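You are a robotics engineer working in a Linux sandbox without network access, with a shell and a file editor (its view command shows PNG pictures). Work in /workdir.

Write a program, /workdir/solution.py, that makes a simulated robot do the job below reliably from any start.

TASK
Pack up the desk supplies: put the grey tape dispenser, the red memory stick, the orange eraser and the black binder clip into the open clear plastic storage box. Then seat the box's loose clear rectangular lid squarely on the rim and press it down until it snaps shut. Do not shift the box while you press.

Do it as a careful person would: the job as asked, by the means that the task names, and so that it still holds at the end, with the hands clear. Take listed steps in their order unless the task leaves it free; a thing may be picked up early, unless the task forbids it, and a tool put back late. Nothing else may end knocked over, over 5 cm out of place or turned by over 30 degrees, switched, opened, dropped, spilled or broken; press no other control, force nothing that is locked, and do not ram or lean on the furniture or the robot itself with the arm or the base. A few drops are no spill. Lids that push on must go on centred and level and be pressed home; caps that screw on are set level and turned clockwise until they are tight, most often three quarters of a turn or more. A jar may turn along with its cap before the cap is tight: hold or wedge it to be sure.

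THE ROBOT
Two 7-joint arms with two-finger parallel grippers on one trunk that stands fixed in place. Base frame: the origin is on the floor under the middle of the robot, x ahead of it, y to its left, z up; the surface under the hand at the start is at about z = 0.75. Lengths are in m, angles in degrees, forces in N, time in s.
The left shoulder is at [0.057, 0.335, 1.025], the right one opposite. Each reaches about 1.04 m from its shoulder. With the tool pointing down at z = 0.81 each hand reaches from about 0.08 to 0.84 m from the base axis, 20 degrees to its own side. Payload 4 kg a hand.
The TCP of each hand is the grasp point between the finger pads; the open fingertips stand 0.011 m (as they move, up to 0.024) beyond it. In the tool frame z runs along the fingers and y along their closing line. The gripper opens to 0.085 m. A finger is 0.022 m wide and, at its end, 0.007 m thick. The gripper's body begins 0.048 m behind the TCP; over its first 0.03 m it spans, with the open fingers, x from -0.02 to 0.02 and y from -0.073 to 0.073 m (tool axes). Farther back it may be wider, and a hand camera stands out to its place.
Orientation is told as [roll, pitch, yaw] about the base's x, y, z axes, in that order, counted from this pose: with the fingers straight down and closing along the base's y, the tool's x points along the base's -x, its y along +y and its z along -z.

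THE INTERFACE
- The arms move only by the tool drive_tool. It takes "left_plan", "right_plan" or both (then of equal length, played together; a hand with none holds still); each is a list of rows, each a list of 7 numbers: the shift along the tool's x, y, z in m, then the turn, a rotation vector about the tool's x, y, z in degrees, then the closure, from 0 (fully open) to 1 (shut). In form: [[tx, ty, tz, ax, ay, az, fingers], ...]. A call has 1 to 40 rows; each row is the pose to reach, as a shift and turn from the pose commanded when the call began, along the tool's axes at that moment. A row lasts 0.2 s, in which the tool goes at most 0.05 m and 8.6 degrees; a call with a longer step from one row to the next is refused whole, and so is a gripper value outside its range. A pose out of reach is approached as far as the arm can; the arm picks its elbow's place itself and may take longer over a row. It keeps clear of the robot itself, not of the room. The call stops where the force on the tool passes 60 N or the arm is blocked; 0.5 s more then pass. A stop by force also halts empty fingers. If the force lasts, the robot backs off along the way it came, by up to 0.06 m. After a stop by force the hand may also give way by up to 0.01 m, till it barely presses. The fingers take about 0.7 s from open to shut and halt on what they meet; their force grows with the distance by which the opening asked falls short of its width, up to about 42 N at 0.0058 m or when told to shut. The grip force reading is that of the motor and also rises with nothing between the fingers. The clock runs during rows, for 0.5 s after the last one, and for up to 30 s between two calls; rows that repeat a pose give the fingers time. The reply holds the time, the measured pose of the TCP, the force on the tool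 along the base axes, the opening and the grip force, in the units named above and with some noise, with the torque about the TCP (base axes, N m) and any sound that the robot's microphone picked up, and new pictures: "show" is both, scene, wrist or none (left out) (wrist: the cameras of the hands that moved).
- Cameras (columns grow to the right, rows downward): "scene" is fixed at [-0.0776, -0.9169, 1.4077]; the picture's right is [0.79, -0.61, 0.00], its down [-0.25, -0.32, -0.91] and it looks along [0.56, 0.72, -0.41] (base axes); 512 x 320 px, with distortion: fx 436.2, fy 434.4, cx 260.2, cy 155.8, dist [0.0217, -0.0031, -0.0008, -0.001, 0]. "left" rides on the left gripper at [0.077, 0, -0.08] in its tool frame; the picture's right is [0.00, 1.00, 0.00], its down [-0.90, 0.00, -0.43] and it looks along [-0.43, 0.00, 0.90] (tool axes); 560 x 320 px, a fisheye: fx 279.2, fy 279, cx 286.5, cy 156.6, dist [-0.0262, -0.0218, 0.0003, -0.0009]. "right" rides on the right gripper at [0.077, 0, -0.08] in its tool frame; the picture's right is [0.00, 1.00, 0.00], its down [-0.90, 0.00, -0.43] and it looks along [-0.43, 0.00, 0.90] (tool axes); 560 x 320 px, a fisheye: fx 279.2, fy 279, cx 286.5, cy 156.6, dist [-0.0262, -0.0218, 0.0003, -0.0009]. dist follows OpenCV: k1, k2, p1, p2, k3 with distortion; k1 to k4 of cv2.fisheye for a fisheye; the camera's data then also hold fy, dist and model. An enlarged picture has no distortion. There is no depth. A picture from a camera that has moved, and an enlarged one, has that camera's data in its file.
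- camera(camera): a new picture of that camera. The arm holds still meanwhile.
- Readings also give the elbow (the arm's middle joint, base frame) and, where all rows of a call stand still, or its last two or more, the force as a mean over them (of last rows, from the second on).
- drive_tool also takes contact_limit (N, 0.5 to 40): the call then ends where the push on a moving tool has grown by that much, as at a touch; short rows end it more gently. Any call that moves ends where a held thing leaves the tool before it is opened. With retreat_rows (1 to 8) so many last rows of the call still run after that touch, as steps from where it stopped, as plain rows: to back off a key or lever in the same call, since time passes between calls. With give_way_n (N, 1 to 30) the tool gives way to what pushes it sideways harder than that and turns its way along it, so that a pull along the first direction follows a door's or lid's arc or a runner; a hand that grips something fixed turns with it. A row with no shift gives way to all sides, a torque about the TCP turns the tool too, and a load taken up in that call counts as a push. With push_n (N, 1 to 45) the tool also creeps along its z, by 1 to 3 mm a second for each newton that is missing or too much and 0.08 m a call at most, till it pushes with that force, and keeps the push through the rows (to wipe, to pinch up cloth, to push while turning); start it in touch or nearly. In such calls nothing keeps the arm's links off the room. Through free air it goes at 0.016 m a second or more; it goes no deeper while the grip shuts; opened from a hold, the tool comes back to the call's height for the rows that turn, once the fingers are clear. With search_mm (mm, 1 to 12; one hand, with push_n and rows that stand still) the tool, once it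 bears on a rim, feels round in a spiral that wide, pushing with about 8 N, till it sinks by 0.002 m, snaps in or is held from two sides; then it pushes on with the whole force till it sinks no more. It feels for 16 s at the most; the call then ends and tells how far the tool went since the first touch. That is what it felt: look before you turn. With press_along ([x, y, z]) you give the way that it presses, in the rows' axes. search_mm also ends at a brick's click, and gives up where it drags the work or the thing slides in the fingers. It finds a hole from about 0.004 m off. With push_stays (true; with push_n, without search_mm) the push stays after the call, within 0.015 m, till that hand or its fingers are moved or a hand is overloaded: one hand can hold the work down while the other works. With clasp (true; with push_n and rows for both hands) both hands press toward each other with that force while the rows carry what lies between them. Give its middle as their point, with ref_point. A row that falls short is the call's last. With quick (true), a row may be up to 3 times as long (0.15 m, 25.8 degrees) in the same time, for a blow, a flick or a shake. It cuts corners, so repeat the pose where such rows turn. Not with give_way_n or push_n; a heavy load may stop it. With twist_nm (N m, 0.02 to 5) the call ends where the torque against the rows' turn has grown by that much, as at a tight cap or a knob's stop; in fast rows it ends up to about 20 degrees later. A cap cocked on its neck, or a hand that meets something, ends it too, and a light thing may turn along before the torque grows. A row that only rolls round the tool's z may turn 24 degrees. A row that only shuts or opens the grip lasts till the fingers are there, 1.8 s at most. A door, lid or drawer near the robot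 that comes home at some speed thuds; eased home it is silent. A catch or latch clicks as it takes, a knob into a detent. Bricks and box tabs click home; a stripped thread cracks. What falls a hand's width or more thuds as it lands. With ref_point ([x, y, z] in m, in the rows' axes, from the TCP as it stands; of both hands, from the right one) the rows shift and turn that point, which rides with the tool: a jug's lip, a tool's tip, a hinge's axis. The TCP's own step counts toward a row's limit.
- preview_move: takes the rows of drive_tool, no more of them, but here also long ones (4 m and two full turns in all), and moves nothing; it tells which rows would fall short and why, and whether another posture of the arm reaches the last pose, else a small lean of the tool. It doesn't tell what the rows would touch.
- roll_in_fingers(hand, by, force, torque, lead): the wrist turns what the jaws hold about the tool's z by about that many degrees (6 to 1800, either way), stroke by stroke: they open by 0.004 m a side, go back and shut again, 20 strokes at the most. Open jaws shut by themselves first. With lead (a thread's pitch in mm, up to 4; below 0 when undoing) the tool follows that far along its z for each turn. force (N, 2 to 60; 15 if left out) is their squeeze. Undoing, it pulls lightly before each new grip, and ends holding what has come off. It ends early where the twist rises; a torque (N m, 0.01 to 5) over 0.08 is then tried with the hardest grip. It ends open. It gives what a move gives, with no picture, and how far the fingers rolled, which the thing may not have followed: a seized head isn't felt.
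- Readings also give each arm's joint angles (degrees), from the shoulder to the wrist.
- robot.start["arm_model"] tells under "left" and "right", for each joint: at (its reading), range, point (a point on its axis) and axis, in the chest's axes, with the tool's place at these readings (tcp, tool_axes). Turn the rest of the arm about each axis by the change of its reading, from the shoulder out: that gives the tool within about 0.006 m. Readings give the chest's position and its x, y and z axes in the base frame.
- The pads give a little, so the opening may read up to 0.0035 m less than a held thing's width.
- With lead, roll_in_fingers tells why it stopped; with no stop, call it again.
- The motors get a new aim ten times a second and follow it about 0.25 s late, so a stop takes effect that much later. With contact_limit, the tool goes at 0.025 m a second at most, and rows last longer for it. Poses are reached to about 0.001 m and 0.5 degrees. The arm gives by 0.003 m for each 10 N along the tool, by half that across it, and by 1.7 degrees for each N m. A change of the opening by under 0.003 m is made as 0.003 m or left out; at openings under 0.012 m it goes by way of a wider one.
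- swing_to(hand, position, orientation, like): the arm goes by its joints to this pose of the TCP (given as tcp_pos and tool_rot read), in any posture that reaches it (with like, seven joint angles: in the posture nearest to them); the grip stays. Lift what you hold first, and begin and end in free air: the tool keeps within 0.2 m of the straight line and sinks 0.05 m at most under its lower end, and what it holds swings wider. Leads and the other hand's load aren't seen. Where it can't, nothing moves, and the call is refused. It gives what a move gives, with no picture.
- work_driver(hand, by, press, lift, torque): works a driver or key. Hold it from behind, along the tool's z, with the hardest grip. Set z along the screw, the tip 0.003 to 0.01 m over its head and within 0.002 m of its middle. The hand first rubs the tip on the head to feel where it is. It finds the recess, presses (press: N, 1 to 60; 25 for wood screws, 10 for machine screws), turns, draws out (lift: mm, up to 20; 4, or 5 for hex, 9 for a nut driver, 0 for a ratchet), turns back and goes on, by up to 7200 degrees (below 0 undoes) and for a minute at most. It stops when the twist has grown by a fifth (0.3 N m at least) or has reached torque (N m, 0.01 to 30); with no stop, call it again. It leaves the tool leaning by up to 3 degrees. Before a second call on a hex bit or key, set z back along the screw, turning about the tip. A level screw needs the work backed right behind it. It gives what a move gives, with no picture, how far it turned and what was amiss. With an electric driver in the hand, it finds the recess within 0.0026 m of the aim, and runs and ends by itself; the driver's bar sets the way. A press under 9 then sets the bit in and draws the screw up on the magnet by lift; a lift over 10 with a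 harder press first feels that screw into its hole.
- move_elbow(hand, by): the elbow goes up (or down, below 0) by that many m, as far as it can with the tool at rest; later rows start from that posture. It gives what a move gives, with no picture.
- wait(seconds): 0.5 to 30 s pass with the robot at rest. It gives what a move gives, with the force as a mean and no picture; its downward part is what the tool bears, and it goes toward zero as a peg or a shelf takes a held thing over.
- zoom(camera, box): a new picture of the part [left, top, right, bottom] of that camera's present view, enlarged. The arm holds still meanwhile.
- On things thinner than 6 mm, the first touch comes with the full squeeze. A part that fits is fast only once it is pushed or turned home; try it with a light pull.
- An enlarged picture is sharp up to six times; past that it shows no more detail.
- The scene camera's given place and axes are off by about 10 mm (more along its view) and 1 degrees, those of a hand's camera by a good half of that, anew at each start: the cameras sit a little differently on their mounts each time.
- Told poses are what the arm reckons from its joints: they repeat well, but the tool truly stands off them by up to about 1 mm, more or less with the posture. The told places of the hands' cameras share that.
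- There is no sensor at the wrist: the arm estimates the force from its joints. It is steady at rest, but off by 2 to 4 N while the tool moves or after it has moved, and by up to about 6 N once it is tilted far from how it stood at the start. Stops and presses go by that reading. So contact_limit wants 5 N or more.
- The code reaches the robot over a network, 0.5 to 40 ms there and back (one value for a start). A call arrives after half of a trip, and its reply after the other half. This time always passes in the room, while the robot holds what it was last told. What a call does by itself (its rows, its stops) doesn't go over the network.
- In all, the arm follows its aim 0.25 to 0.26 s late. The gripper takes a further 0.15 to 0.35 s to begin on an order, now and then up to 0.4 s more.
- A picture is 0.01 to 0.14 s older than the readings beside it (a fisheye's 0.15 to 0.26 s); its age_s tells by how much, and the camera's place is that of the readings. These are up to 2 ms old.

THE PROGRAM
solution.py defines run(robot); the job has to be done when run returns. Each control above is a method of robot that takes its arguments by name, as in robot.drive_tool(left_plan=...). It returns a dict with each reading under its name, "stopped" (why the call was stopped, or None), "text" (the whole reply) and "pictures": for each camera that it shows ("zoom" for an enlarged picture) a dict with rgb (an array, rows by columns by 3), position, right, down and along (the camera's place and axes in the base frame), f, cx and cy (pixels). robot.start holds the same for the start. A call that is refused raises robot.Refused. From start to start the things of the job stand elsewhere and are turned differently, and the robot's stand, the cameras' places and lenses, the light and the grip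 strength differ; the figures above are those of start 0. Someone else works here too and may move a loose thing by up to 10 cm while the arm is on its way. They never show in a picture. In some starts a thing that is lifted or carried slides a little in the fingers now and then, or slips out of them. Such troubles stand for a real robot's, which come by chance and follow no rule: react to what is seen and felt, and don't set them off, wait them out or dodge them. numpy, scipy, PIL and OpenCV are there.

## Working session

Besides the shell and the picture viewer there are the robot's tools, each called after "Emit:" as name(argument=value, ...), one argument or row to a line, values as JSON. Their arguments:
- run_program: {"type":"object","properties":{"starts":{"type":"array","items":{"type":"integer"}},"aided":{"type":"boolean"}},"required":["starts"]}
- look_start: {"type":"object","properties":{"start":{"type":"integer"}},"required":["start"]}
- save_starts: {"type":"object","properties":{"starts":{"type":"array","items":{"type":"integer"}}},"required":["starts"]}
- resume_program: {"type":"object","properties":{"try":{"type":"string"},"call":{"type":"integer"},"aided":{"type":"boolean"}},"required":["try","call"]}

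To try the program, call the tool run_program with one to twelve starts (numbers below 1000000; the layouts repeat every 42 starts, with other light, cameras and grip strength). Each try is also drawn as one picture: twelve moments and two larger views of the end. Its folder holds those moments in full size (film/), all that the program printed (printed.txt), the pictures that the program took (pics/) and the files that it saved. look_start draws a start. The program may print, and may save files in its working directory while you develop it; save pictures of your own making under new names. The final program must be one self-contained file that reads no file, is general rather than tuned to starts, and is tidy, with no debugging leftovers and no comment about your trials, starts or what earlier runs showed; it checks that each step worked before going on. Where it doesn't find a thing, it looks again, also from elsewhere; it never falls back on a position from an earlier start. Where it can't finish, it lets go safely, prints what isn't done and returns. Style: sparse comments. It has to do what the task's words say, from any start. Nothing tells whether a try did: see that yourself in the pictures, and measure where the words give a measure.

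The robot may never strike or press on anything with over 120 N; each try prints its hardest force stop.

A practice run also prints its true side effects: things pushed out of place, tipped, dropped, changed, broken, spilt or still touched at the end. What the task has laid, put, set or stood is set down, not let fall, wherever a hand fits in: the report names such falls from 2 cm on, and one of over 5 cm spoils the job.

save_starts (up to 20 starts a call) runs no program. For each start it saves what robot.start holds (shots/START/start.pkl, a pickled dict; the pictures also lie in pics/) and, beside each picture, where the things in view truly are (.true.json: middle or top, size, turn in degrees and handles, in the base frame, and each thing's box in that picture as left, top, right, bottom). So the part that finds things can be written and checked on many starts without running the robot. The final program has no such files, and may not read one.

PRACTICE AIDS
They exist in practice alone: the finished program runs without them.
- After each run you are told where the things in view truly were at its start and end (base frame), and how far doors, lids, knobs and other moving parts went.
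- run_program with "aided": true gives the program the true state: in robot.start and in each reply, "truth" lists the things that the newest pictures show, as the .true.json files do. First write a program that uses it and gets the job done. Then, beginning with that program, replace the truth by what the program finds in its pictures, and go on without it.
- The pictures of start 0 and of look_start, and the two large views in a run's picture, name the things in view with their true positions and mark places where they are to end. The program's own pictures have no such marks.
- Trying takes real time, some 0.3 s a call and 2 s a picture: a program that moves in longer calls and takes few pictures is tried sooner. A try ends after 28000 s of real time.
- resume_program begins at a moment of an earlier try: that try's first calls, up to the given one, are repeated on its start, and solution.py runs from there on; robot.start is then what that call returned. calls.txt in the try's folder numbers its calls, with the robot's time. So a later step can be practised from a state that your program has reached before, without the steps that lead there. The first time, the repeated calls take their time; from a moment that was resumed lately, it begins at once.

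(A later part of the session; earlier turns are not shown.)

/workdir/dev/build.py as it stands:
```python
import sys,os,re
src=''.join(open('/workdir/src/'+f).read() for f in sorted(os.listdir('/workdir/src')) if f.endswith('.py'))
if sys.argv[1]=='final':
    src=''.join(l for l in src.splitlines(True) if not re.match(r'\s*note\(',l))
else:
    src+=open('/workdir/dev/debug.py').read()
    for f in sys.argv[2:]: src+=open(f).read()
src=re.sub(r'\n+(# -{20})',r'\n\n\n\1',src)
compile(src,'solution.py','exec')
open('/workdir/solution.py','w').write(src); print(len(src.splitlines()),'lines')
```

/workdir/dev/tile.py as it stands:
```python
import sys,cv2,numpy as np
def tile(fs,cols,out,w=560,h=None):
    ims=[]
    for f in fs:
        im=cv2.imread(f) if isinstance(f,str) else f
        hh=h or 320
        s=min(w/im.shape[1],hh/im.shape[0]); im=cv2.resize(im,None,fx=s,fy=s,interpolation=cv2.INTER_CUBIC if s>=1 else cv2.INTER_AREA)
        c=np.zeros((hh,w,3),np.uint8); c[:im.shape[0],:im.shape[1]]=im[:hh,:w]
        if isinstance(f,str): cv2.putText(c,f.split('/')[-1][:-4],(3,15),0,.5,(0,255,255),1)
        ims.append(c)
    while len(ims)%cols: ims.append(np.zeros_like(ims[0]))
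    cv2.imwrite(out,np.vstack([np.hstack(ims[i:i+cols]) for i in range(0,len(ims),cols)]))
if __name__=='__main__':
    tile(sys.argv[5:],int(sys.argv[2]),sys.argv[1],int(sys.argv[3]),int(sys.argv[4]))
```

View /workdir/runs/057_start798291/film.png

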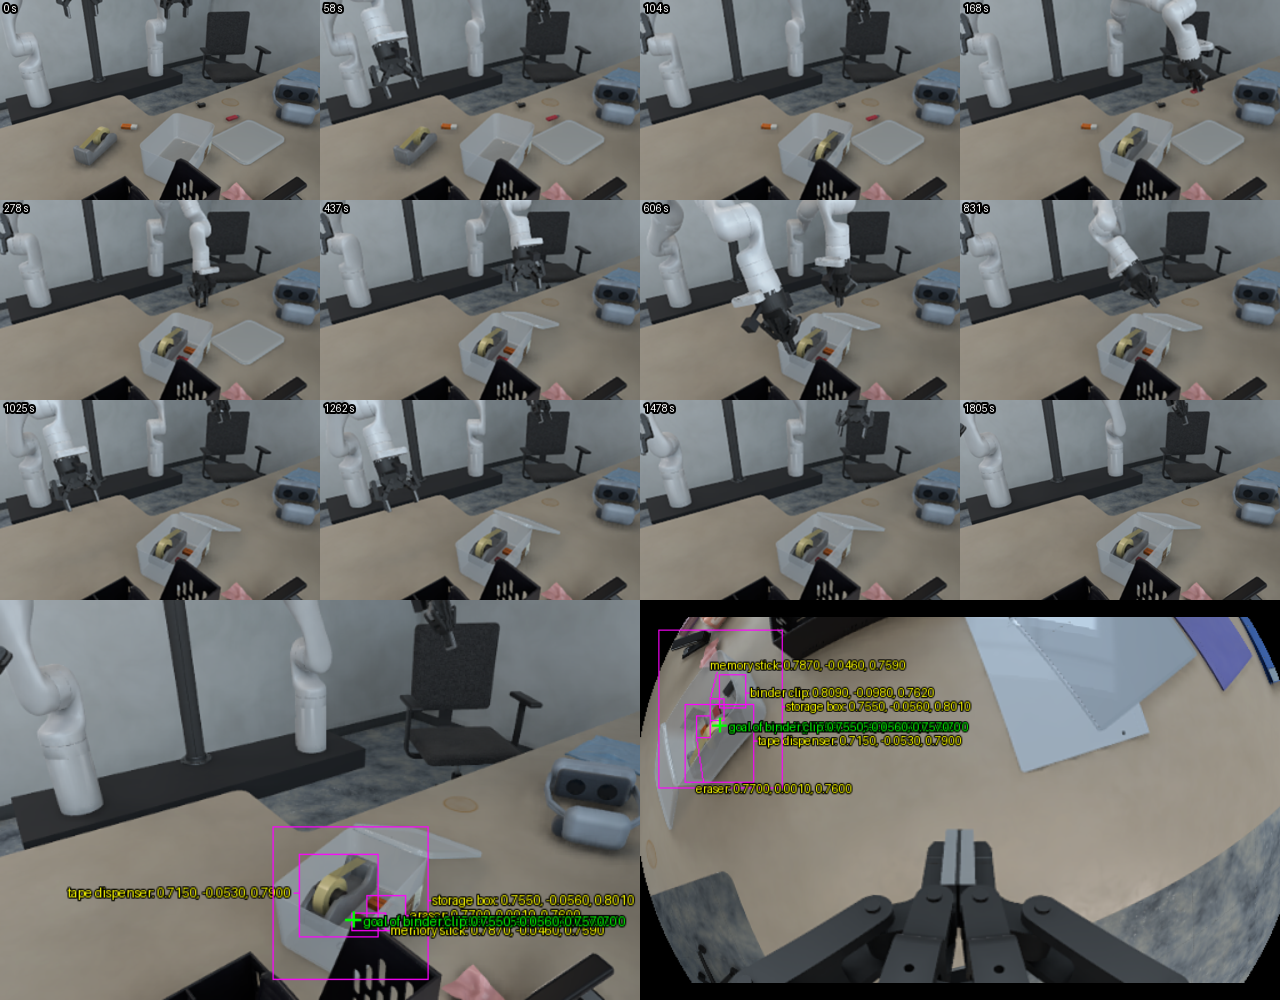

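View /workdir/runs/057_start578541/film.png

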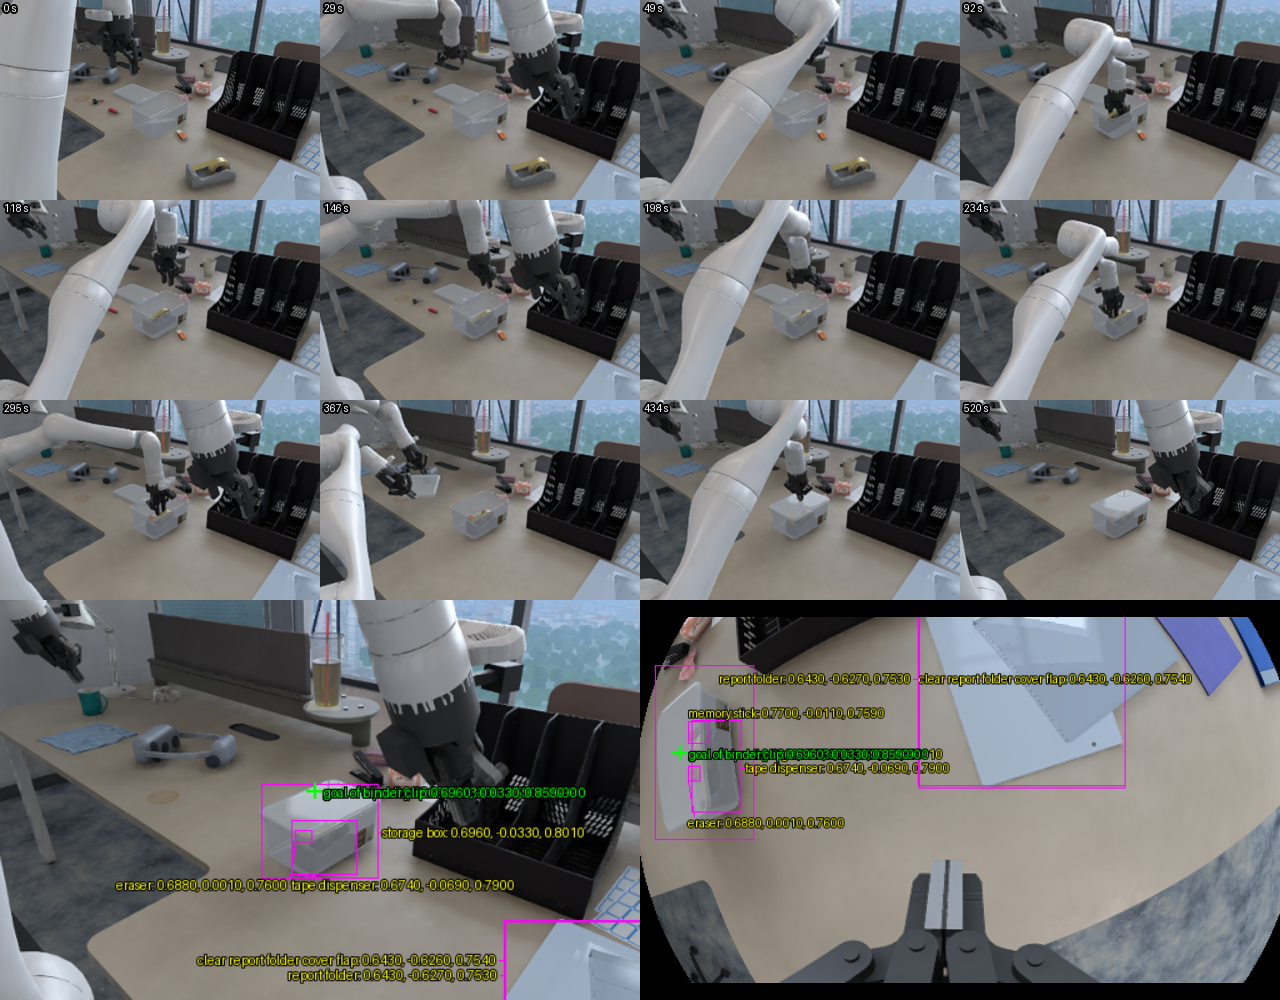

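```bash
cd /workdir; ls runs/057_start798291/pics | head -200 | grep png | tr '\n' ' '; grep -n camera runs/057_start798291/calls.txt | tr '\n' ';'; cat dev/debug.py
```

```text
000_left.png 000_right.png 000_scene.png 006_left.png 008_left.png 011_left.png 013_left.png 016_left.png 018_left.png 022_right.png 024_right.png 027_right.png 029_right.png 032_right.png 034_right.png 037_right.png 040_right.png 045_right.png 049_right.png 056_right.png 074_right.png 076_right.png 080_left.png 082_left.png 087_left.png 092_left.png 1001_right.png 1003_right.png 1005_right.png 1007_right.png 1024_right.png 1026_right.png 1028_right.png 102_right.png 1030_right.png 1032_right.png 1034_right.png 1036_right.png 1039_left.png 1041_left.png 1043_left.png 1045_left.png 1047_left.png 1049_left.png 1051_left.png 1053_left.png 1055_left.png 1057_left.png 1059_left.png 105_left.png 1061_left.png 1064_right.png 1066_right.png 1068_right.png 1070_right.png 1072_right.png 1074_right.png 1076_right.png 1078_right.png 1080_right.png 1083_right.png 1085_right.png 1087_right.png 1089_right.png 1105_right.png 1107_right.png 1109_right.png 1111_right.png 1113_right.png 1115_right.png 1117_right.png 1120_left.png 1122_left.png 1124_left.png 1126_left.png 1128_left.png 1130_left.png 1132_left.png 1134_left.png 1136_left.png 1138_left.png 1140_left.png 1143_left.png 1146_right.png 1148_right.png 1150_right.png 1152_right.png 1154_right.png 1156_right.png 1158_right.png 1160_right.png 1162_right.png 1164_right.png 1166_right.png 1168_right.png 1170_right.png 121_right.png 123_right.png 126_right.png 130_right.png 4:4 18.4 s camera;6:6 20.6 s camera;8:8 23.9 s camera;10:10 26.9 s camera;12:12 29.8 s camera;14:14 32.8 s camera;17:17 38.5 s camera;19:19 40.6 s camera;21:21 43.6 s camera;23:23 46.6 s camera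;25:25 49.5 s camera;27:27 52.5 s camera;29:29 57.5 s camera;31:31 62.7 s camera;35:35 71.6 s camera;38:38 85.9 s camera;43:43 98.4 s camera;56:56 132.2 s camera;58:58 134.6 s camera;61:61 143.9 s camera;63:63 148.6 s camera;67:67 157.2 s camera;71:71 163.7 s camera;79:79 183.2 s camera;82:82 189.1 s camera;95:95 224.8 s camera;97:97 227.4 s camera;99:99 233.8 s camera;103:103 242.2 s camera;107:107 248.3 s camera;112:112 258.9 s camera;115:115 265.2 s camera;117:117 267.4 s camera;121:121 276.1 s camera;125:125 282.5 s camera;131:131 298.9 s camera;133:133 300.7 s camera;136:136 308.0 s camera;138:138 311.6 s camera;146:146 329.7 s camera;149:149 335.8 s camera;152:152 345.5 s camera;163:163 377.7 s camera;166:166 383.6 s camera;168:168 385.6 s camera;170:170 388.6 s camera;172:172 391.7 s camera;174:174 394.0 s camera;176:176 396.4 s camera;178:178 398.6 s camera;180:180 400.9 s camera;182:182 403.9 s camera;184:184 407.1 s camera;186:186 409.6 s camera;188:188 412.5 s camera;190:190 414.3 s camera;192:192 416.2 s camera;197:197 433.4 s camera;199:199 437.3 s camera;201:201 439.6 s camera;203:203 442.0 s camera;206:206 447.5 s camera;208:208 449.8 s camera;210:210 452.7 s camera;212:212 455.4 s camera;214:214 458.4 s camera;216:216 461.5 s camera;218:218 463.3 s camera;220:220 464.8 s camera;222:222 467.3 s camera;224:224 469.7 s camera;226:226 472.6 s camera;228:228 475.8 s camera;230:230 477.5 s camera;246:246 509.8 s camera;248:248 511.6 s camera;250:250 513.1 s camera;252:252 516.0 s camera;254:254 518.8 s camera;257:257 524.7 s camera;259:259 527.0 s camera;261:261 530.0 s camera;263:263 533.1 s camera;265:265 535.7 s camera;267:267 538.5 s camera;269:269 540.2 s camera;271:271 542.1 s camera;273:273 545.1 s camera;275:275 548.3 s camera;277:277 550.6 s camera;279:279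 553.0 s camera;282:282 558.5 s camera;284:284 560.9 s camera;286:286 564.2 s camera;288:288 567.0 s camera;290:290 570.0 s camera;292:292 573.1 s camera;294:294 574.9 s camera;296:296 576.5 s camera;298:298 579.0 s camera;300:300 581.4 s camera;302:302 584.4 s camera;304:304 587.6 s camera;306:306 589.4 s camera;322:322 621.5 s camera;324:324 623.3 s camera;326:326 624.9 s camera;328:328 627.8 s camera;330:330 630.6 s camera;332:332 633.2 s camera;334:334 635.9 s camera;337:337 641.8 s camera;339:339 644.2 s camera;341:341 647.1 s camera;343:343 650.3 s camera;345:345 652.9 s camera;347:347 655.7 s camera;349:349 657.5 s camera;351:351 659.4 s camera;353:353 662.4 s camera;355:355 665.5 s camera;357:357 667.8 s camera;359:359 670.2 s camera;362:362 675.7 s camera;364:364 678.0 s camera;366:366 680.9 s camera;368:368 683.7 s camera;370:370 686.7 s camera;372:372 689.8 s camera;374:374 691.6 s camera;376:376 693.1 s camera;378:378 695.7 s camera;380:380 698.5 s camera;382:382 701.5 s camera;384:384 704.7 s camera;386:386 706.5 s camera;402:402 741.0 s camera;404:404 742.8 s camera;406:406 744.4 s camera;408:408 746.9 s camera;410:410 749.7 s camera;412:412 752.3 s camera;414:414 755.1 s camera;417:417 761.0 s camera;419:419 763.3 s camera;421:421 766.3 s camera;423:423 769.5 s camera;425:425 772.1 s camera;427:427 774.9 s camera;429:429 776.7 s camera;431:431 778.6 s camera;433:433 781.6 s camera;435:435 784.7 s camera;437:437 786.9 s camera;439:439 789.3 s camera;442:442 794.8 s camera;444:444 796.6 s camera;446:446 799.6 s camera;448:448 802.4 s camera;450:450 805.3 s camera;452:452 808.5 s camera;454:454 810.3 s camera;456:456 811.8 s camera;458:458 814.4 s camera;460:460 816.7 s camera;462:462 819.7 s camera;464:464 822.9 s camera;466:466 824.7 s camera;482:482 856.7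 s camera;484:484 858.5 s camera;486:486 860.0 s camera;488:488 863.0 s camera;490:490 865.8 s camera;492:492 868.4 s camera;494:494 871.2 s camera;497:497 877.1 s camera;499:499 878.6 s camera;501:501 881.2 s camera;503:503 884.4 s camera;505:505 887.0 s camera;507:507 889.7 s camera;509:509 891.5 s camera;511:511 893.4 s camera;513:513 896.4 s camera;515:515 899.5 s camera;517:517 901.7 s camera;519:519 904.1 s camera;522:522 909.6 s camera;524:524 911.9 s camera;526:526 914.8 s camera;528:528 917.6 s camera;530:530 920.5 s camera;532:532 923.7 s camera;534:534 925.5 s camera;536:536 927.0 s camera;538:538 929.6 s camera;540:540 932.0 s camera;542:542 934.9 s camera;544:544 938.1 s camera;546:546 939.9 s camera;562:562 971.2 s camera;564:564 972.9 s camera;566:566 974.5 s camera;568:568 977.4 s camera;570:570 980.2 s camera;572:572 982.8 s camera;574:574 985.6 s camera;577:577 991.5 s camera;579:579 993.0 s camera;581:581 995.6 s camera;583:583 998.8 s camera;585:585 1001.4 s camera;587:587 1004.2 s camera;589:589 1006.0 s camera;591:591 1007.9 s camera;593:593 1010.9 s camera;595:595 1014.0 s camera;597:597 1016.2 s camera;599:599 1018.6 s camera;602:602 1024.5 s camera;604:604 1026.9 s camera;606:606 1029.9 s camera;608:608 1032.7 s camera;610:610 1035.7 s camera;612:612 1038.9 s camera;614:614 1040.7 s camera;616:616 1042.3 s camera;618:618 1044.9 s camera;620:620 1047.7 s camera;622:622 1050.7 s camera;624:624 1054.0 s camera;626:626 1055.8 s camera;642:642 1091.1 s camera;644:644 1092.9 s camera;646:646 1094.5 s camera;648:648 1097.5 s camera;650:650 1100.3 s camera;652:652 1102.9 s camera;654:654 1105.8 s camera;657:657 1111.7 s camera;659:659 1113.2 s camera;661:661 1115.9 s camera;663:663 1119.1 s camera;665:665 1122.1 s camera;667:667 1124.9 s camera;669:669 1126.7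 s camera;671:671 1128.7 s camera;673:673 1131.7 s camera;675:675 1134.9 s camera;677:677 1137.2 s camera;679:679 1139.6 s camera;682:682 1145.5 s camera;684:684 1147.9 s camera;686:686 1150.8 s camera;688:688 1153.6 s camera;690:690 1156.6 s camera;692:692 1159.8 s camera;694:694 1161.6 s camera;696:696 1163.2 s camera;698:698 1165.8 s camera;700:700 1168.6 s camera;702:702 1171.6 s camera;704:704 1174.9 s camera;706:706 1176.7 s camera;722:722 1208.3 s camera;724:724 1210.1 s camera;726:726 1211.6 s camera;728:728 1214.6 s camera;730:730 1217.4 s camera;732:732 1220.0 s camera;734:734 1222.8 s camera;737:737 1228.7 s camera;739:739 1230.2 s camera;741:741 1233.0 s camera;743:743 1236.2 s camera;745:745 1239.2 s camera;747:747 1242.0 s camera;749:749 1243.8 s camera;751:751 1245.8 s camera;753:753 1248.7 s camera;755:755 1251.9 s camera;757:757 1254.1 s camera;759:759 1256.5 s camera;762:762 1262.4 s camera;764:764 1264.7 s camera;766:766 1267.7 s camera;768:768 1270.4 s camera;770:770 1273.4 s camera;772:772 1276.7 s camera;774:774 1278.0 s camera;776:776 1279.6 s camera;778:778 1282.2 s camera;780:780 1285.0 s camera;782:782 1287.9 s camera;784:784 1291.1 s camera;786:786 1292.9 s camera;802:802 1328.6 s camera;804:804 1330.4 s camera;806:806 1332.0 s camera;808:808 1335.0 s camera;810:810 1337.8 s camera;812:812 1340.4 s camera;814:814 1343.3 s camera;817:817 1349.2 s camera;819:819 1350.8 s camera;821:821 1353.4 s camera;823:823 1356.6 s camera;825:825 1359.2 s camera;827:827 1362.0 s camera;829:829 1363.8 s camera;831:831 1365.8 s camera;833:833 1368.8 s camera;835:835 1372.0 s camera;837:837 1374.2 s camera;839:839 1376.6 s camera;842:842 1382.7 s camera;844:844 1385.0 s camera;846:846 1388.0 s camera;848:848 1390.8 s camera;850:850 1393.8 s camera;852:852 1397.0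 s camera;854:854 1398.8 s camera;856:856 1400.3 s camera;858:858 1402.9 s camera;860:860 1405.8 s camera;862:862 1408.7 s camera;864:864 1411.9 s camera;866:866 1413.7 s camera;882:882 1447.8 s camera;884:884 1449.6 s camera;886:886 1451.2 s camera;888:888 1454.2 s camera;890:890 1457.0 s camera;892:892 1459.5 s camera;894:894 1462.3 s camera;897:897 1468.5 s camera;899:899 1470.0 s camera;901:901 1472.7 s camera;903:903 1475.9 s camera;905:905 1478.5 s camera;907:907 1481.3 s camera;909:909 1483.1 s camera;911:911 1485.0 s camera;913:913 1488.0 s camera;915:915 1491.2 s camera;917:917 1493.4 s camera;919:919 1495.8 s camera;922:922 1502.1 s camera;924:924 1504.4 s camera;926:926 1507.4 s camera;928:928 1510.2 s camera;930:930 1513.2 s camera;932:932 1516.3 s camera;934:934 1518.1 s camera;936:936 1519.7 s camera;938:938 1522.2 s camera;940:940 1524.7 s camera;942:942 1527.6 s camera;944:944 1530.8 s camera;946:946 1532.6 s camera;962:962 1566.0 s camera;964:964 1567.8 s camera;966:966 1569.4 s camera;968:968 1572.3 s camera;970:970 1575.1 s camera;972:972 1577.7 s camera;974:974 1580.5 s camera;977:977 1586.9 s camera;979:979 1588.4 s camera;981:981 1591.0 s camera;983:983 1594.2 s camera;985:985 1596.8 s camera;987:987 1599.6 s camera;989:989 1601.4 s camera;991:991 1603.3 s camera;993:993 1606.3 s camera;995:995 1609.5 s camera;997:997 1611.7 s camera;999:999 1614.0 s camera;1002:1002 1620.0 s camera;1004:1004 1621.9 s camera;1006:1006 1624.9 s camera;1008:1008 1627.6 s camera;1010:1010 1630.6 s camera;1012:1012 1633.8 s camera;1014:1014 1635.1 s camera;1016:1016 1636.7 s camera;1018:1018 1639.2 s camera;1020:1020 1641.6 s camera;1022:1022 1644.5 s camera;1024:1024 1647.7 s camera;1026:1026 1649.5 s camera;1042:1042 1681.9 s camera;1044:1044 1683.7 s camera;1046:1046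 1685.2 s camera;1048:1048 1688.1 s camera;1050:1050 1690.9 s camera;1052:1052 1693.4 s camera;1054:1054 1696.2 s camera;1057:1057 1702.1 s camera;1059:1059 1703.6 s camera;1061:1061 1707.0 s camera;1063:1063 1710.1 s camera;1065:1065 1712.7 s camera;1067:1067 1715.4 s camera;1069:1069 1717.2 s camera;1071:1071 1719.1 s camera;1073:1073 1722.0 s camera;1075:1075 1725.2 s camera;1077:1077 1727.3 s camera;1079:1079 1729.7 s camera;1082:1082 1735.6 s camera;1084:1084 1737.8 s camera;1086:1086 1740.8 s camera;1088:1088 1743.5 s camera;1090:1090 1746.5 s camera;1092:1092 1749.6 s camera;1094:1094 1751.4 s camera;1096:1096 1752.9 s camera;1098:1098 1755.4 s camera;1100:1100 1758.2 s camera;1102:1102 1761.1 s camera;1104:1104 1764.3 s camera;1106:1106 1766.0 s camera;

# ================= DEV ONLY
import pickle, time, traceback
DBG = dict(truth={}, pics=[], n=0, t=0.0, last=None)
def _true(th):
    t = DBG['truth'].get('box lid' if th.name == 'lid' else th.name)
    return t and th.at(t['centre'], t['yaw'] + 90 * (th.name == CLIP.name))
def _fmt(v):
    if isinstance(v, Thing):
        s = f'<{v.name[:6]} {v.xy[0]:.3f},{v.xy[1]:.3f},{wrap(v.yaw):.0f}'
        t = _true(v)
        if t: s += f' err {(v.xy[0]-t.xy[0])*1e3:.1f},{(v.xy[1]-t.xy[1])*1e3:.1f},{wrap(v.yaw-t.yaw,180 if v.size[0]>0.2 else 360):.1f}'
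        return s + '>'
    if isinstance(v, (float, np.floating)): return f'{v:.4g}' if abs(v) > 1 else f'{v:.4f}'
    if isinstance(v, np.ndarray): return '[' + ' '.join(f'{x:.3g}' for x in v.ravel()) + ']'
    if isinstance(v, tuple): return '(' + ' '.join(map(_fmt, v)) + ')'
    return str(v)
LOG = []
def note(*a, site=None):
    LOG.append(f"#{DBG['n']} t{DBG['t']:.0f} " + ' '.join(map(_fmt, a)))
    if site: DBG['site'] = site
class Proxy:
    def __init__(s, r): s.r = r; s.start = r.start; s.seen(r.start, 'start', {})
    def seen(s, rep, name, k):
        for t in rep.get('truth') or []:
            o = DBG['truth'].get(t['name'])
            if o and t['name'] in ('storage box', 'box lid', *[i.name for i in ITEMS]):
                d = np.subtract(t['centre'], o['centre'])
                if np.linalg.norm(d) > 0.0025 or abs(wrap(t['yaw'] - o['yaw'])) > 2:
                    note('   TRUE', t['name'], t['centre'], t['yaw'], 'tilt', t.get('tilt'), t.get('foot_top_z'))
            DBG['truth'][t['name']] = t
        if 'left_tcp_pos' in rep: DBG['last'] = rep; DBG['t'] = rep['t']
        odd = [l for l in rep.get('text', '').split('\n') if l and not l.startswith(('t:', 'left_', 'right_', 'chest', 'left joints', 'right joints'))]
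        if odd and name not in ('camera', 'start'):
            note('   SAYS', name, ' | '.join(odd)[:260], *[(h[0], np.array(rep[h + '_tcp_pos']), np.array(rep[h + '_ft_force']), np.round(rep[h + '_joint angles'])) for h in HANDS if h + '_plan' in k])
        for h in HANDS:
            if h + '_plan' in k and rep[h + '_joint angles'][5] < 0: note('   WRIST', h, np.round(rep[h + '_joint angles']))
        if name == 'camera':
            h = k['camera']; r = DBG['last']
            DBG['pics'].append(dict(n=DBG['n'], hand=h, pic=rep['pictures'][h], pose=(np.array(r[h + '_tcp_pos']), from_rpy(r[h + '_tool_rot'])), width=r[h + '_width'], truth=dict(DBG['truth'])))
    def __getattr__(s, name):
        f = getattr(s.r, name)
        if name == 'Refused': return f
        def call(**k):
            DBG['n'] += 1
            rep = f(**k); s.seen(rep, name, k); return rep
        return call
_run = run
def run(robot):
    t0 = time.process_time()
    try: _run(Proxy(robot))
    except Exception: LOG.append(traceback.format_exc()); print(LOG[-1][-600:])
    for n in ('box lid', 'storage box'):
        t = DBG['truth'].get(n)
        if t: LOG.append(f"#999 t0 FINAL {n} {t['centre']} {t['yaw']} {t.get('tilt')} {t.get('foot_top_z')}")
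    open('log.txt', 'w').write('\n'.join(LOG) + '\n')
    s = DBG.get('site')
    pickle.dump(dict(pics=DBG['pics'], mounts=s and s.mounts, front_edge=s and s.front_edge), open('pics.pkl', 'wb'))
    print('calls', DBG['n'], 'pics', len(DBG['pics']), 'cpu', round(time.process_time() - t0))
```

```bash
cd /workdir; sed -n 128,168p runs/057_start798291/calls.txt | tr '\n' ';'; echo; ls runs/057_start798291/pics | grep png | sort -n | sed -n 38,56p | tr '\n' ' '; echo; ls runs/057_start578541/pics | grep png | sort -n | tail -12 | tr '\n' ' '; cat src/f_lid.py
```

```text
128 291.3 s drive_tool;129 295.5 s drive_tool;130 298.9 s drive_tool;131 298.9 s camera;132 300.7 s drive_tool;133 300.7 s camera;134 304.1 s drive_tool;135 308.0 s drive_tool;136 308.0 s camera;137 311.6 s drive_tool;138 311.6 s camera;139 316.3 s drive_tool;140 318.6 s drive_tool;141 319.5 s drive_tool;142 322.0 s drive_tool;143 323.1 s drive_tool;144 326.3 s drive_tool;145 329.7 s drive_tool;146 329.7 s camera;147 333.0 s drive_tool;148 335.8 s drive_tool;149 335.8 s camera;150 341.4 s drive_tool;151 345.5 s drive_tool;152 345.5 s camera;153 351.6 s drive_tool;154 353.4 s drive_tool;155 356.2 s drive_tool;156 360.7 s drive_tool;157 361.6 s drive_tool;158 367.9 s drive_tool;159 369.4 s drive_tool;160 371.5 s drive_tool;161 374.8 s drive_tool;162 377.7 s drive_tool;163 377.7 s camera;164 381.1 s drive_tool;165 383.6 s drive_tool;166 383.6 s camera;167 385.5 s drive_tool;168 385.6 s camera;
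155_left.png 162_right.png 164_right.png 167_left.png 170_left.png 179_right.png 182_left.png 185_left.png 198_right.png 201_left.png 203_left.png 205_left.png 208_left.png 210_left.png 212_left.png 214_left.png 216_left.png 218_left.png 220_left.png 
152_left.png 156_left.png 163_right.png 165_right.png 169_left.png 171_left.png 180_right.png 183_left.png 187_left.png 199_right.png 203_left.png 206_left.png 
# ---------------------------------------------------------------- planning the lid's way

LEANS = np.arange(0.0, 43.0, 3.0)
SEATED_FOOT, CARRIED_FOOT = BOX.top - 0.006, TRAVEL_FLOOR + 0.004
SHUT_HAND = hand_points(0.0)
DRAG_COST, CLASP_COST = 0.005, 0.011

# A clasp spans the lid's length, width or a diagonal, with both cameras on the left (0) or right (180).
Style = namedtuple("Style", "span length cost facing")
SPANS = (0, LID.size[0], 0.0), (90, LID.size[1], 0.0), (34.7, 0.272, 0.022), (-34.7, 0.272, 0.022)
STYLES = [Style(*span, facing) for span, facing in product(SPANS, (0, 180))]


def clasp_axis(lid, style):
    """The bearing from the right hand to the left one."""
    return (lid.yaw + style.span) % 180


def clasp_poses(hand, lid, style, leans, gap=0.0):
    """Poses in which the side of the shut fingers lies flat against the lid's skirt."""
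    axis = clasp_axis(lid, style)
    sine, cosine = np.sin(np.radians(leans))[..., None], np.cos(np.radians(leans))[..., None]
    out = SIDE[hand] * (style.length / 2 + PAD_HALF_WIDTH + gap)
    place = point(lid.xy, lid.foot + 0.0012) + out * heading(axis)
    place = place - heading(axis - 90) * (0.024 * sine - 0.007 * cosine + 0.002) + UP * (0.0243 * cosine + 0.007 * sine)
    return place, attitude(axis + style.facing, leans, axis - 90)


def clasp_margins(lid, shifts, obstacles, failed):
    """The least margin of reach and room, indexed [shift of the lid, style, hand, lean]."""
    margins = np.full((len(shifts), len(STYLES), 2, len(LEANS)), -1.0, np.float32)
    lift = UP * (CARRIED_FOOT - lid.foot)
    for style, hand in product(STYLES, HANDS):
        if abs(clasp_axis(lid, style) - 90) > 68:
            continue
        place, axes = clasp_poses(hand, lid, style, LEANS, 0.012)
        place, axes = place + shifts[:, None], np.broadcast_to(axes, (len(shifts), *axes.shape))
        margin = np.minimum(reach_margin(hand, place, axes, STRETCH), reach_margin(hand, place + lift, axes, STRETCH))
        hopeful = margin > -0.01
        points = posed(SHUT_HAND, place[hopeful], axes[hopeful])
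        for thing in obstacles:
            margin[hopeful] = np.minimum(margin[hopeful], thing.gap(points).min(1) - 0.005)
        margins[:, STYLES.index(style), HANDS.index(hand)] = np.minimum(margin, 0.025) - shunned(failed, place, axes)
    return margins


def way_margins(lid, shifts, target):
    """The least margin of reach while the lid is carried from each shifted place to the target, indexed alike."""
    margins = np.ones((len(shifts), len(STYLES), 2, len(LEANS)), np.float32)
    for (i, style), (j, hand), share in product(enumerate(STYLES), enumerate(HANDS), np.arange(1, 8) / 8):
        twist = clasp_axis(target, style) - clasp_axis(lid, style)
        passing = lid.at(lid.xy + share * (target.xy - lid.xy), lid.yaw + share * twist, CARRIED_FOOT)
        place, axes = clasp_poses(hand, passing, style, LEANS)
        margin = reach_margin(hand, place + (1 - share) * shifts[:, None], axes, STRETCH) + 0.003
        margins[:, i, j] = np.minimum(margins[:, i, j], margin)
    return margins


def style_worths(margins):
    margin = margins.max(-1).min(-1)
    return np.minimum(margin, 0.02 + 0.01 * margin) + 3 * np.minimum(margin - 0.005, 0) - [style.cost for style in STYLES]


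def carry_worth(margins):
    return style_worths(margins).max(-1)


def best_clasp(margins):
    best = style_worths(margins).argmax()
    choice = (margins[best] - 0.0002 * abs(LEANS - 24)).argmax(1)
    return STYLES[best], dict(zip(HANDS, LEANS[choice]))


Touch = namedtuple("Touch", "margin hand places above axes")


def best_touch(hand, spots, width, obstacles):
    """Tool places that put the fingertips on these spots, with the hand leaning as reach and room demand."""
    leans, swerves = (v.ravel() for v in np.meshgrid(LEANS, np.arange(-30.0, 31.0, 15.0)))
    toward = bearing(spots[0] - SHOULDER[hand]) + swerves
    axes = attitude(toward, leans, toward)
    places = spots[:, None] - axes @ (-PAD_HALF_WIDTH, 0, fingertip(width))
    raised = places + UP * max(TRAVEL_FLOOR - spots[0, 2], 0.03)
    margin = reach_margin(hand, np.vstack([places, raised]), axes, STRETCH).min(0)
    hopeful = margin > -0.015
    points = posed(hand_points(width), np.zeros((hopeful.sum(), 3)), axes[hopeful]) + places[:, hopeful, None]
    for thing in obstacles:
        margin[hopeful] = np.minimum(margin[hopeful], thing.gap(points).min((0, 2)) - 0.008)
    best = (np.minimum(margin, 0.015) - 0.0002 * abs(leans - 12) - 0.0001 * abs(swerves)).argmax()
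    return Touch(margin[best], hand, places[:, best], raised[0, best], axes[best])


def best_slide(lid, shift, obstacles):
    start = point(lid.xy, lid.top)
    spots = np.linspace(start, start + shift, int(np.linalg.norm(shift) / 0.03) + 2)
    touches = [best_touch(hand, spots, FULL_OPENING, obstacles) for hand in HANDS]
    return max(touches, key=lambda touch: min(touch.margin, 0.012) + 0.01 * SIDE[touch.hand] * lid.xy[1])


def plan_lid(lid, box, clutter, front_edge, failed):
    """The lid's next pose on its way to the rim and the clasp that takes it there (None: slide it).

    Where no clasp suits both the lid's place and the rim, it is slid or set down turned first."""
    obstacles, unshifted = [box] + clutter, np.zeros((1, 3))
    seat = lid.at(box.xy, box.yaw, SEATED_FOOT)
    at_seat = clasp_margins(seat, unshifted, clutter, failed)[0]
    if lid.foot > DESK:
        return seat, best_clasp(np.minimum(clasp_margins(lid, unshifted, clutter, failed)[0], at_seat))
    shifts = np.array([lid.centre] + [(x, y, lid.centre[2]) for x in np.arange(front_edge + 0.09, front_edge + 0.36, 0.025)
                                      for y in np.arange(-0.05, 0.41, 0.025)]) - lid.centre
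    poses = [lid.at(lid.xy, lid.yaw + angle) for angle in range(0, 180, 15)]

    def room(pose, shifts):
        rim = pose.outline(0.03)[0] @ turn_z(pose.yaw).T + pose.centre + shifts[:, None]
        return np.minimum.reduce([rim[..., 0] - front_edge + 0.03] + [thing.outside(rim) for thing in obstacles]).min(1)

    margins, to_seat = np.full((2, len(poses), len(shifts), *at_seat.shape), -1.0, np.float32)
    for pose, margin, whole_way in zip(poses, margins, to_seat):
        free = room(pose, shifts) > 0.015
        free[0] |= pose is poses[0]
        margin[free] = clasp_margins(pose, shifts[free], obstacles, failed)
        whole_way[free] = np.minimum(np.minimum(margin[free], at_seat), way_margins(pose, shifts[free], seat))
    direct = carry_worth(to_seat)
    onward = np.maximum(direct, direct.max(1, keepdims=True) - DRAG_COST)
    way = np.minimum.reduce([room(lid, shifts * share) for share in (0.15, 0.3, 0.45, 0.6, 0.8, 1.0)])
    options = []
    for index in np.nonzero(way >= min(0.006, way[0] - 0.002))[0]:
        cost = 0.0
        if index:
            cost = DRAG_COST + 0.01 * np.linalg.norm(shifts[index]) + 0.2 * max(0.0, 0.015 - way[index])
            cost += 6 * max(0.0, 0.002 - best_slide(lid, shifts[index], obstacles).margin)
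        options.append((direct[0, index] - cost, index, seat, to_seat[0, index]))
        to_stop = np.minimum(margins[0, index], margins)
        via = np.minimum(carry_worth(to_stop), onward - 0.001) + 0.1 * (direct - onward).clip(-0.02) - CLASP_COST
        via -= 0.002 * np.linalg.norm(shifts - shifts[index], axis=1) + cost
        for turned, spot in enumerate(via.argmax(1)):
            stop = lid.at(lid.xy + shifts[spot, :2], poses[turned].yaw)
            options.append((via[turned, spot], index, stop, to_stop[turned, spot].copy()))
    best, step = -0.06, None
    for score, index, target, at_ends in sorted(options, key=lambda option: -option[0])[:200]:
        if score <= best:
            break
        throughout = np.minimum(at_ends, way_margins(lid, shifts[[index]], target)[0])
        score += carry_worth(throughout) - carry_worth(at_ends)
        if score > best:
            best = score
            step = (lid.at(lid.xy + shifts[index, :2], lid.yaw), None) if index else (target, best_clasp(throughout))
    note('lid plan', best, step and (step[0].xy, step[0].yaw, step[0].foot, step[1]))
    return step
```

```bash
cd /workdir; a=runs/057_start798291/pics; b=runs/057_start578541/pics; python dev/tile.py viz/p.png 3 560 320 $a/167_left.png $a/170_left.png $a/179_right.png $a/182_left.png $a/185_left.png $a/198_right.png $a/201_left.png $a/203_left.png $a/205_left.png $b/163_right.png $b/165_right.png $b/199_right.png; python dev/build.py dev
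```

```text
1726 lines
```

View /workdir/viz/p.png

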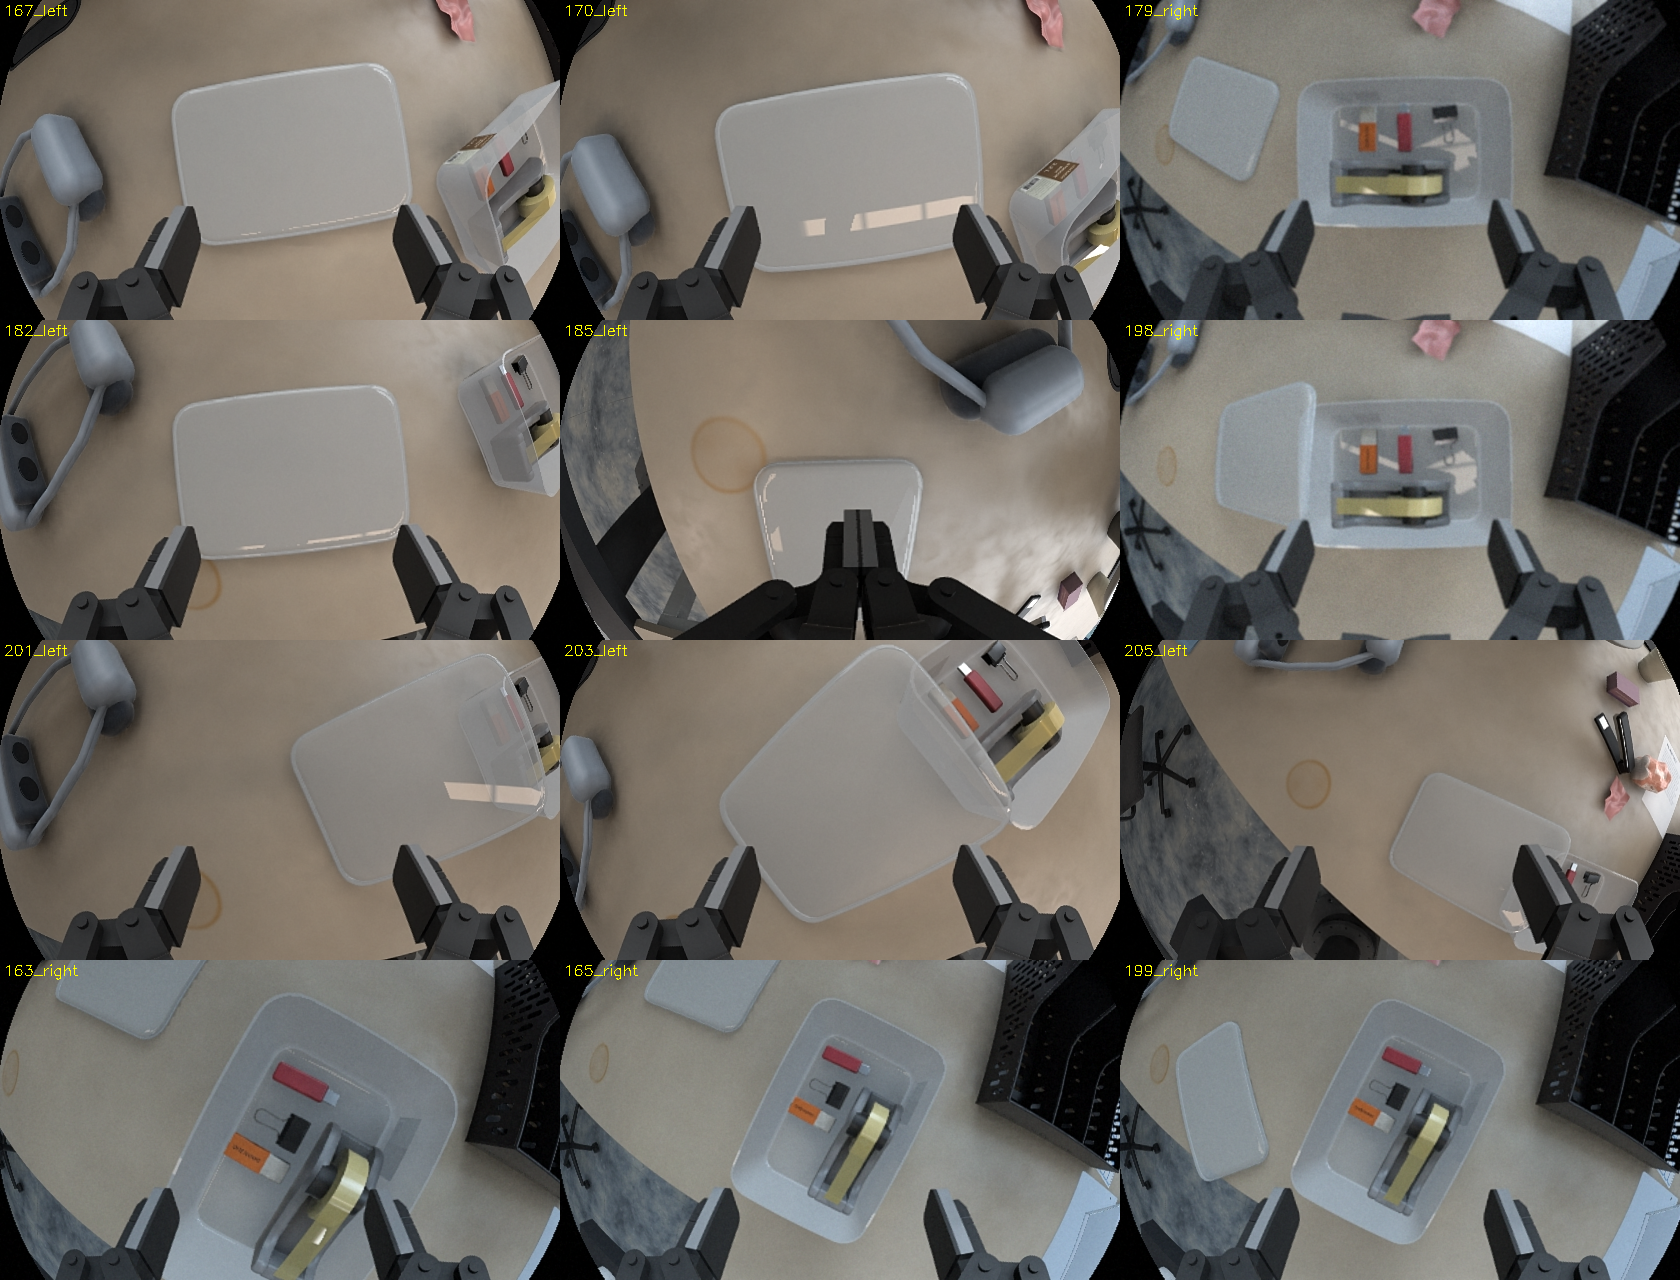

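```bash
cd /workdir; ls -t dev | head -40; for f in $(ls -t dev/*.py | head -12); do if grep -q "def run" $f; then echo "=== $f"; cat $f | head -50; fi; done
```

```text
ends.py
room2.py
room.py
x_slide.py
build.py
shiftp.py
hm2.py
hm.py
ih5.py
inhand.py
t41.py
ih4.py
ih3.py
ih1.py
ih2.py
x_diag.py
scene.py
moved.py
seat.py
odd.py
debug.py
t_lid2.py
t_surv2.py
t_S.py
t_lid.py
t_tape.py
t_rack2.py
exp_seat.py
exp_search.py
lg.py
t_S2.py
exp_roll.py
t_N.py
t_B.py
t4.py
shifts.json
t_plan3.py
t_surv.py
crop.py
t_reg.py
=== dev/x_slide.py

def run(robot):
    arms=Arms(robot); arms.closure['right']=1.0
    def show(tag):
        r=arms.reply; T={t['name']:t for t in r['truth']}
        t=T['tape dispenser']; b=T.get('storage box',{})
        print(tag,r['t'],r['right_tcp_pos'],r['right_tool_rot'][2],r['right_width'],r['right_ft_force'],t['centre'],t['yaw'],t.get('tilt'),t['foot_top_z'],b.get('centre'),b.get('yaw'),r['stopped'])
    end=(np.array([0.6944,-0.2205,0.912]),from_rpy([0.1,-0.6,-103.5]))
    arms.move('right',*end,contact_limit=5,show='wrist'); show('guarded')
    arms.move('right',arms.pose('right')[0]+0.03*UP,step=0.01,show='wrist'); show('up')
    arms.move('right',end[0]+0.03*UP,end[1],contact_limit=5,show='wrist'); show('on')
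    arms.move('right',point(end[0],0.785),step=0.01,contact_limit=10,show='wrist'); show('down')
    arms.set_fingers('right',0.067); arms.move('right',end[0],step=0.02,show='wrist'); show('out')
```

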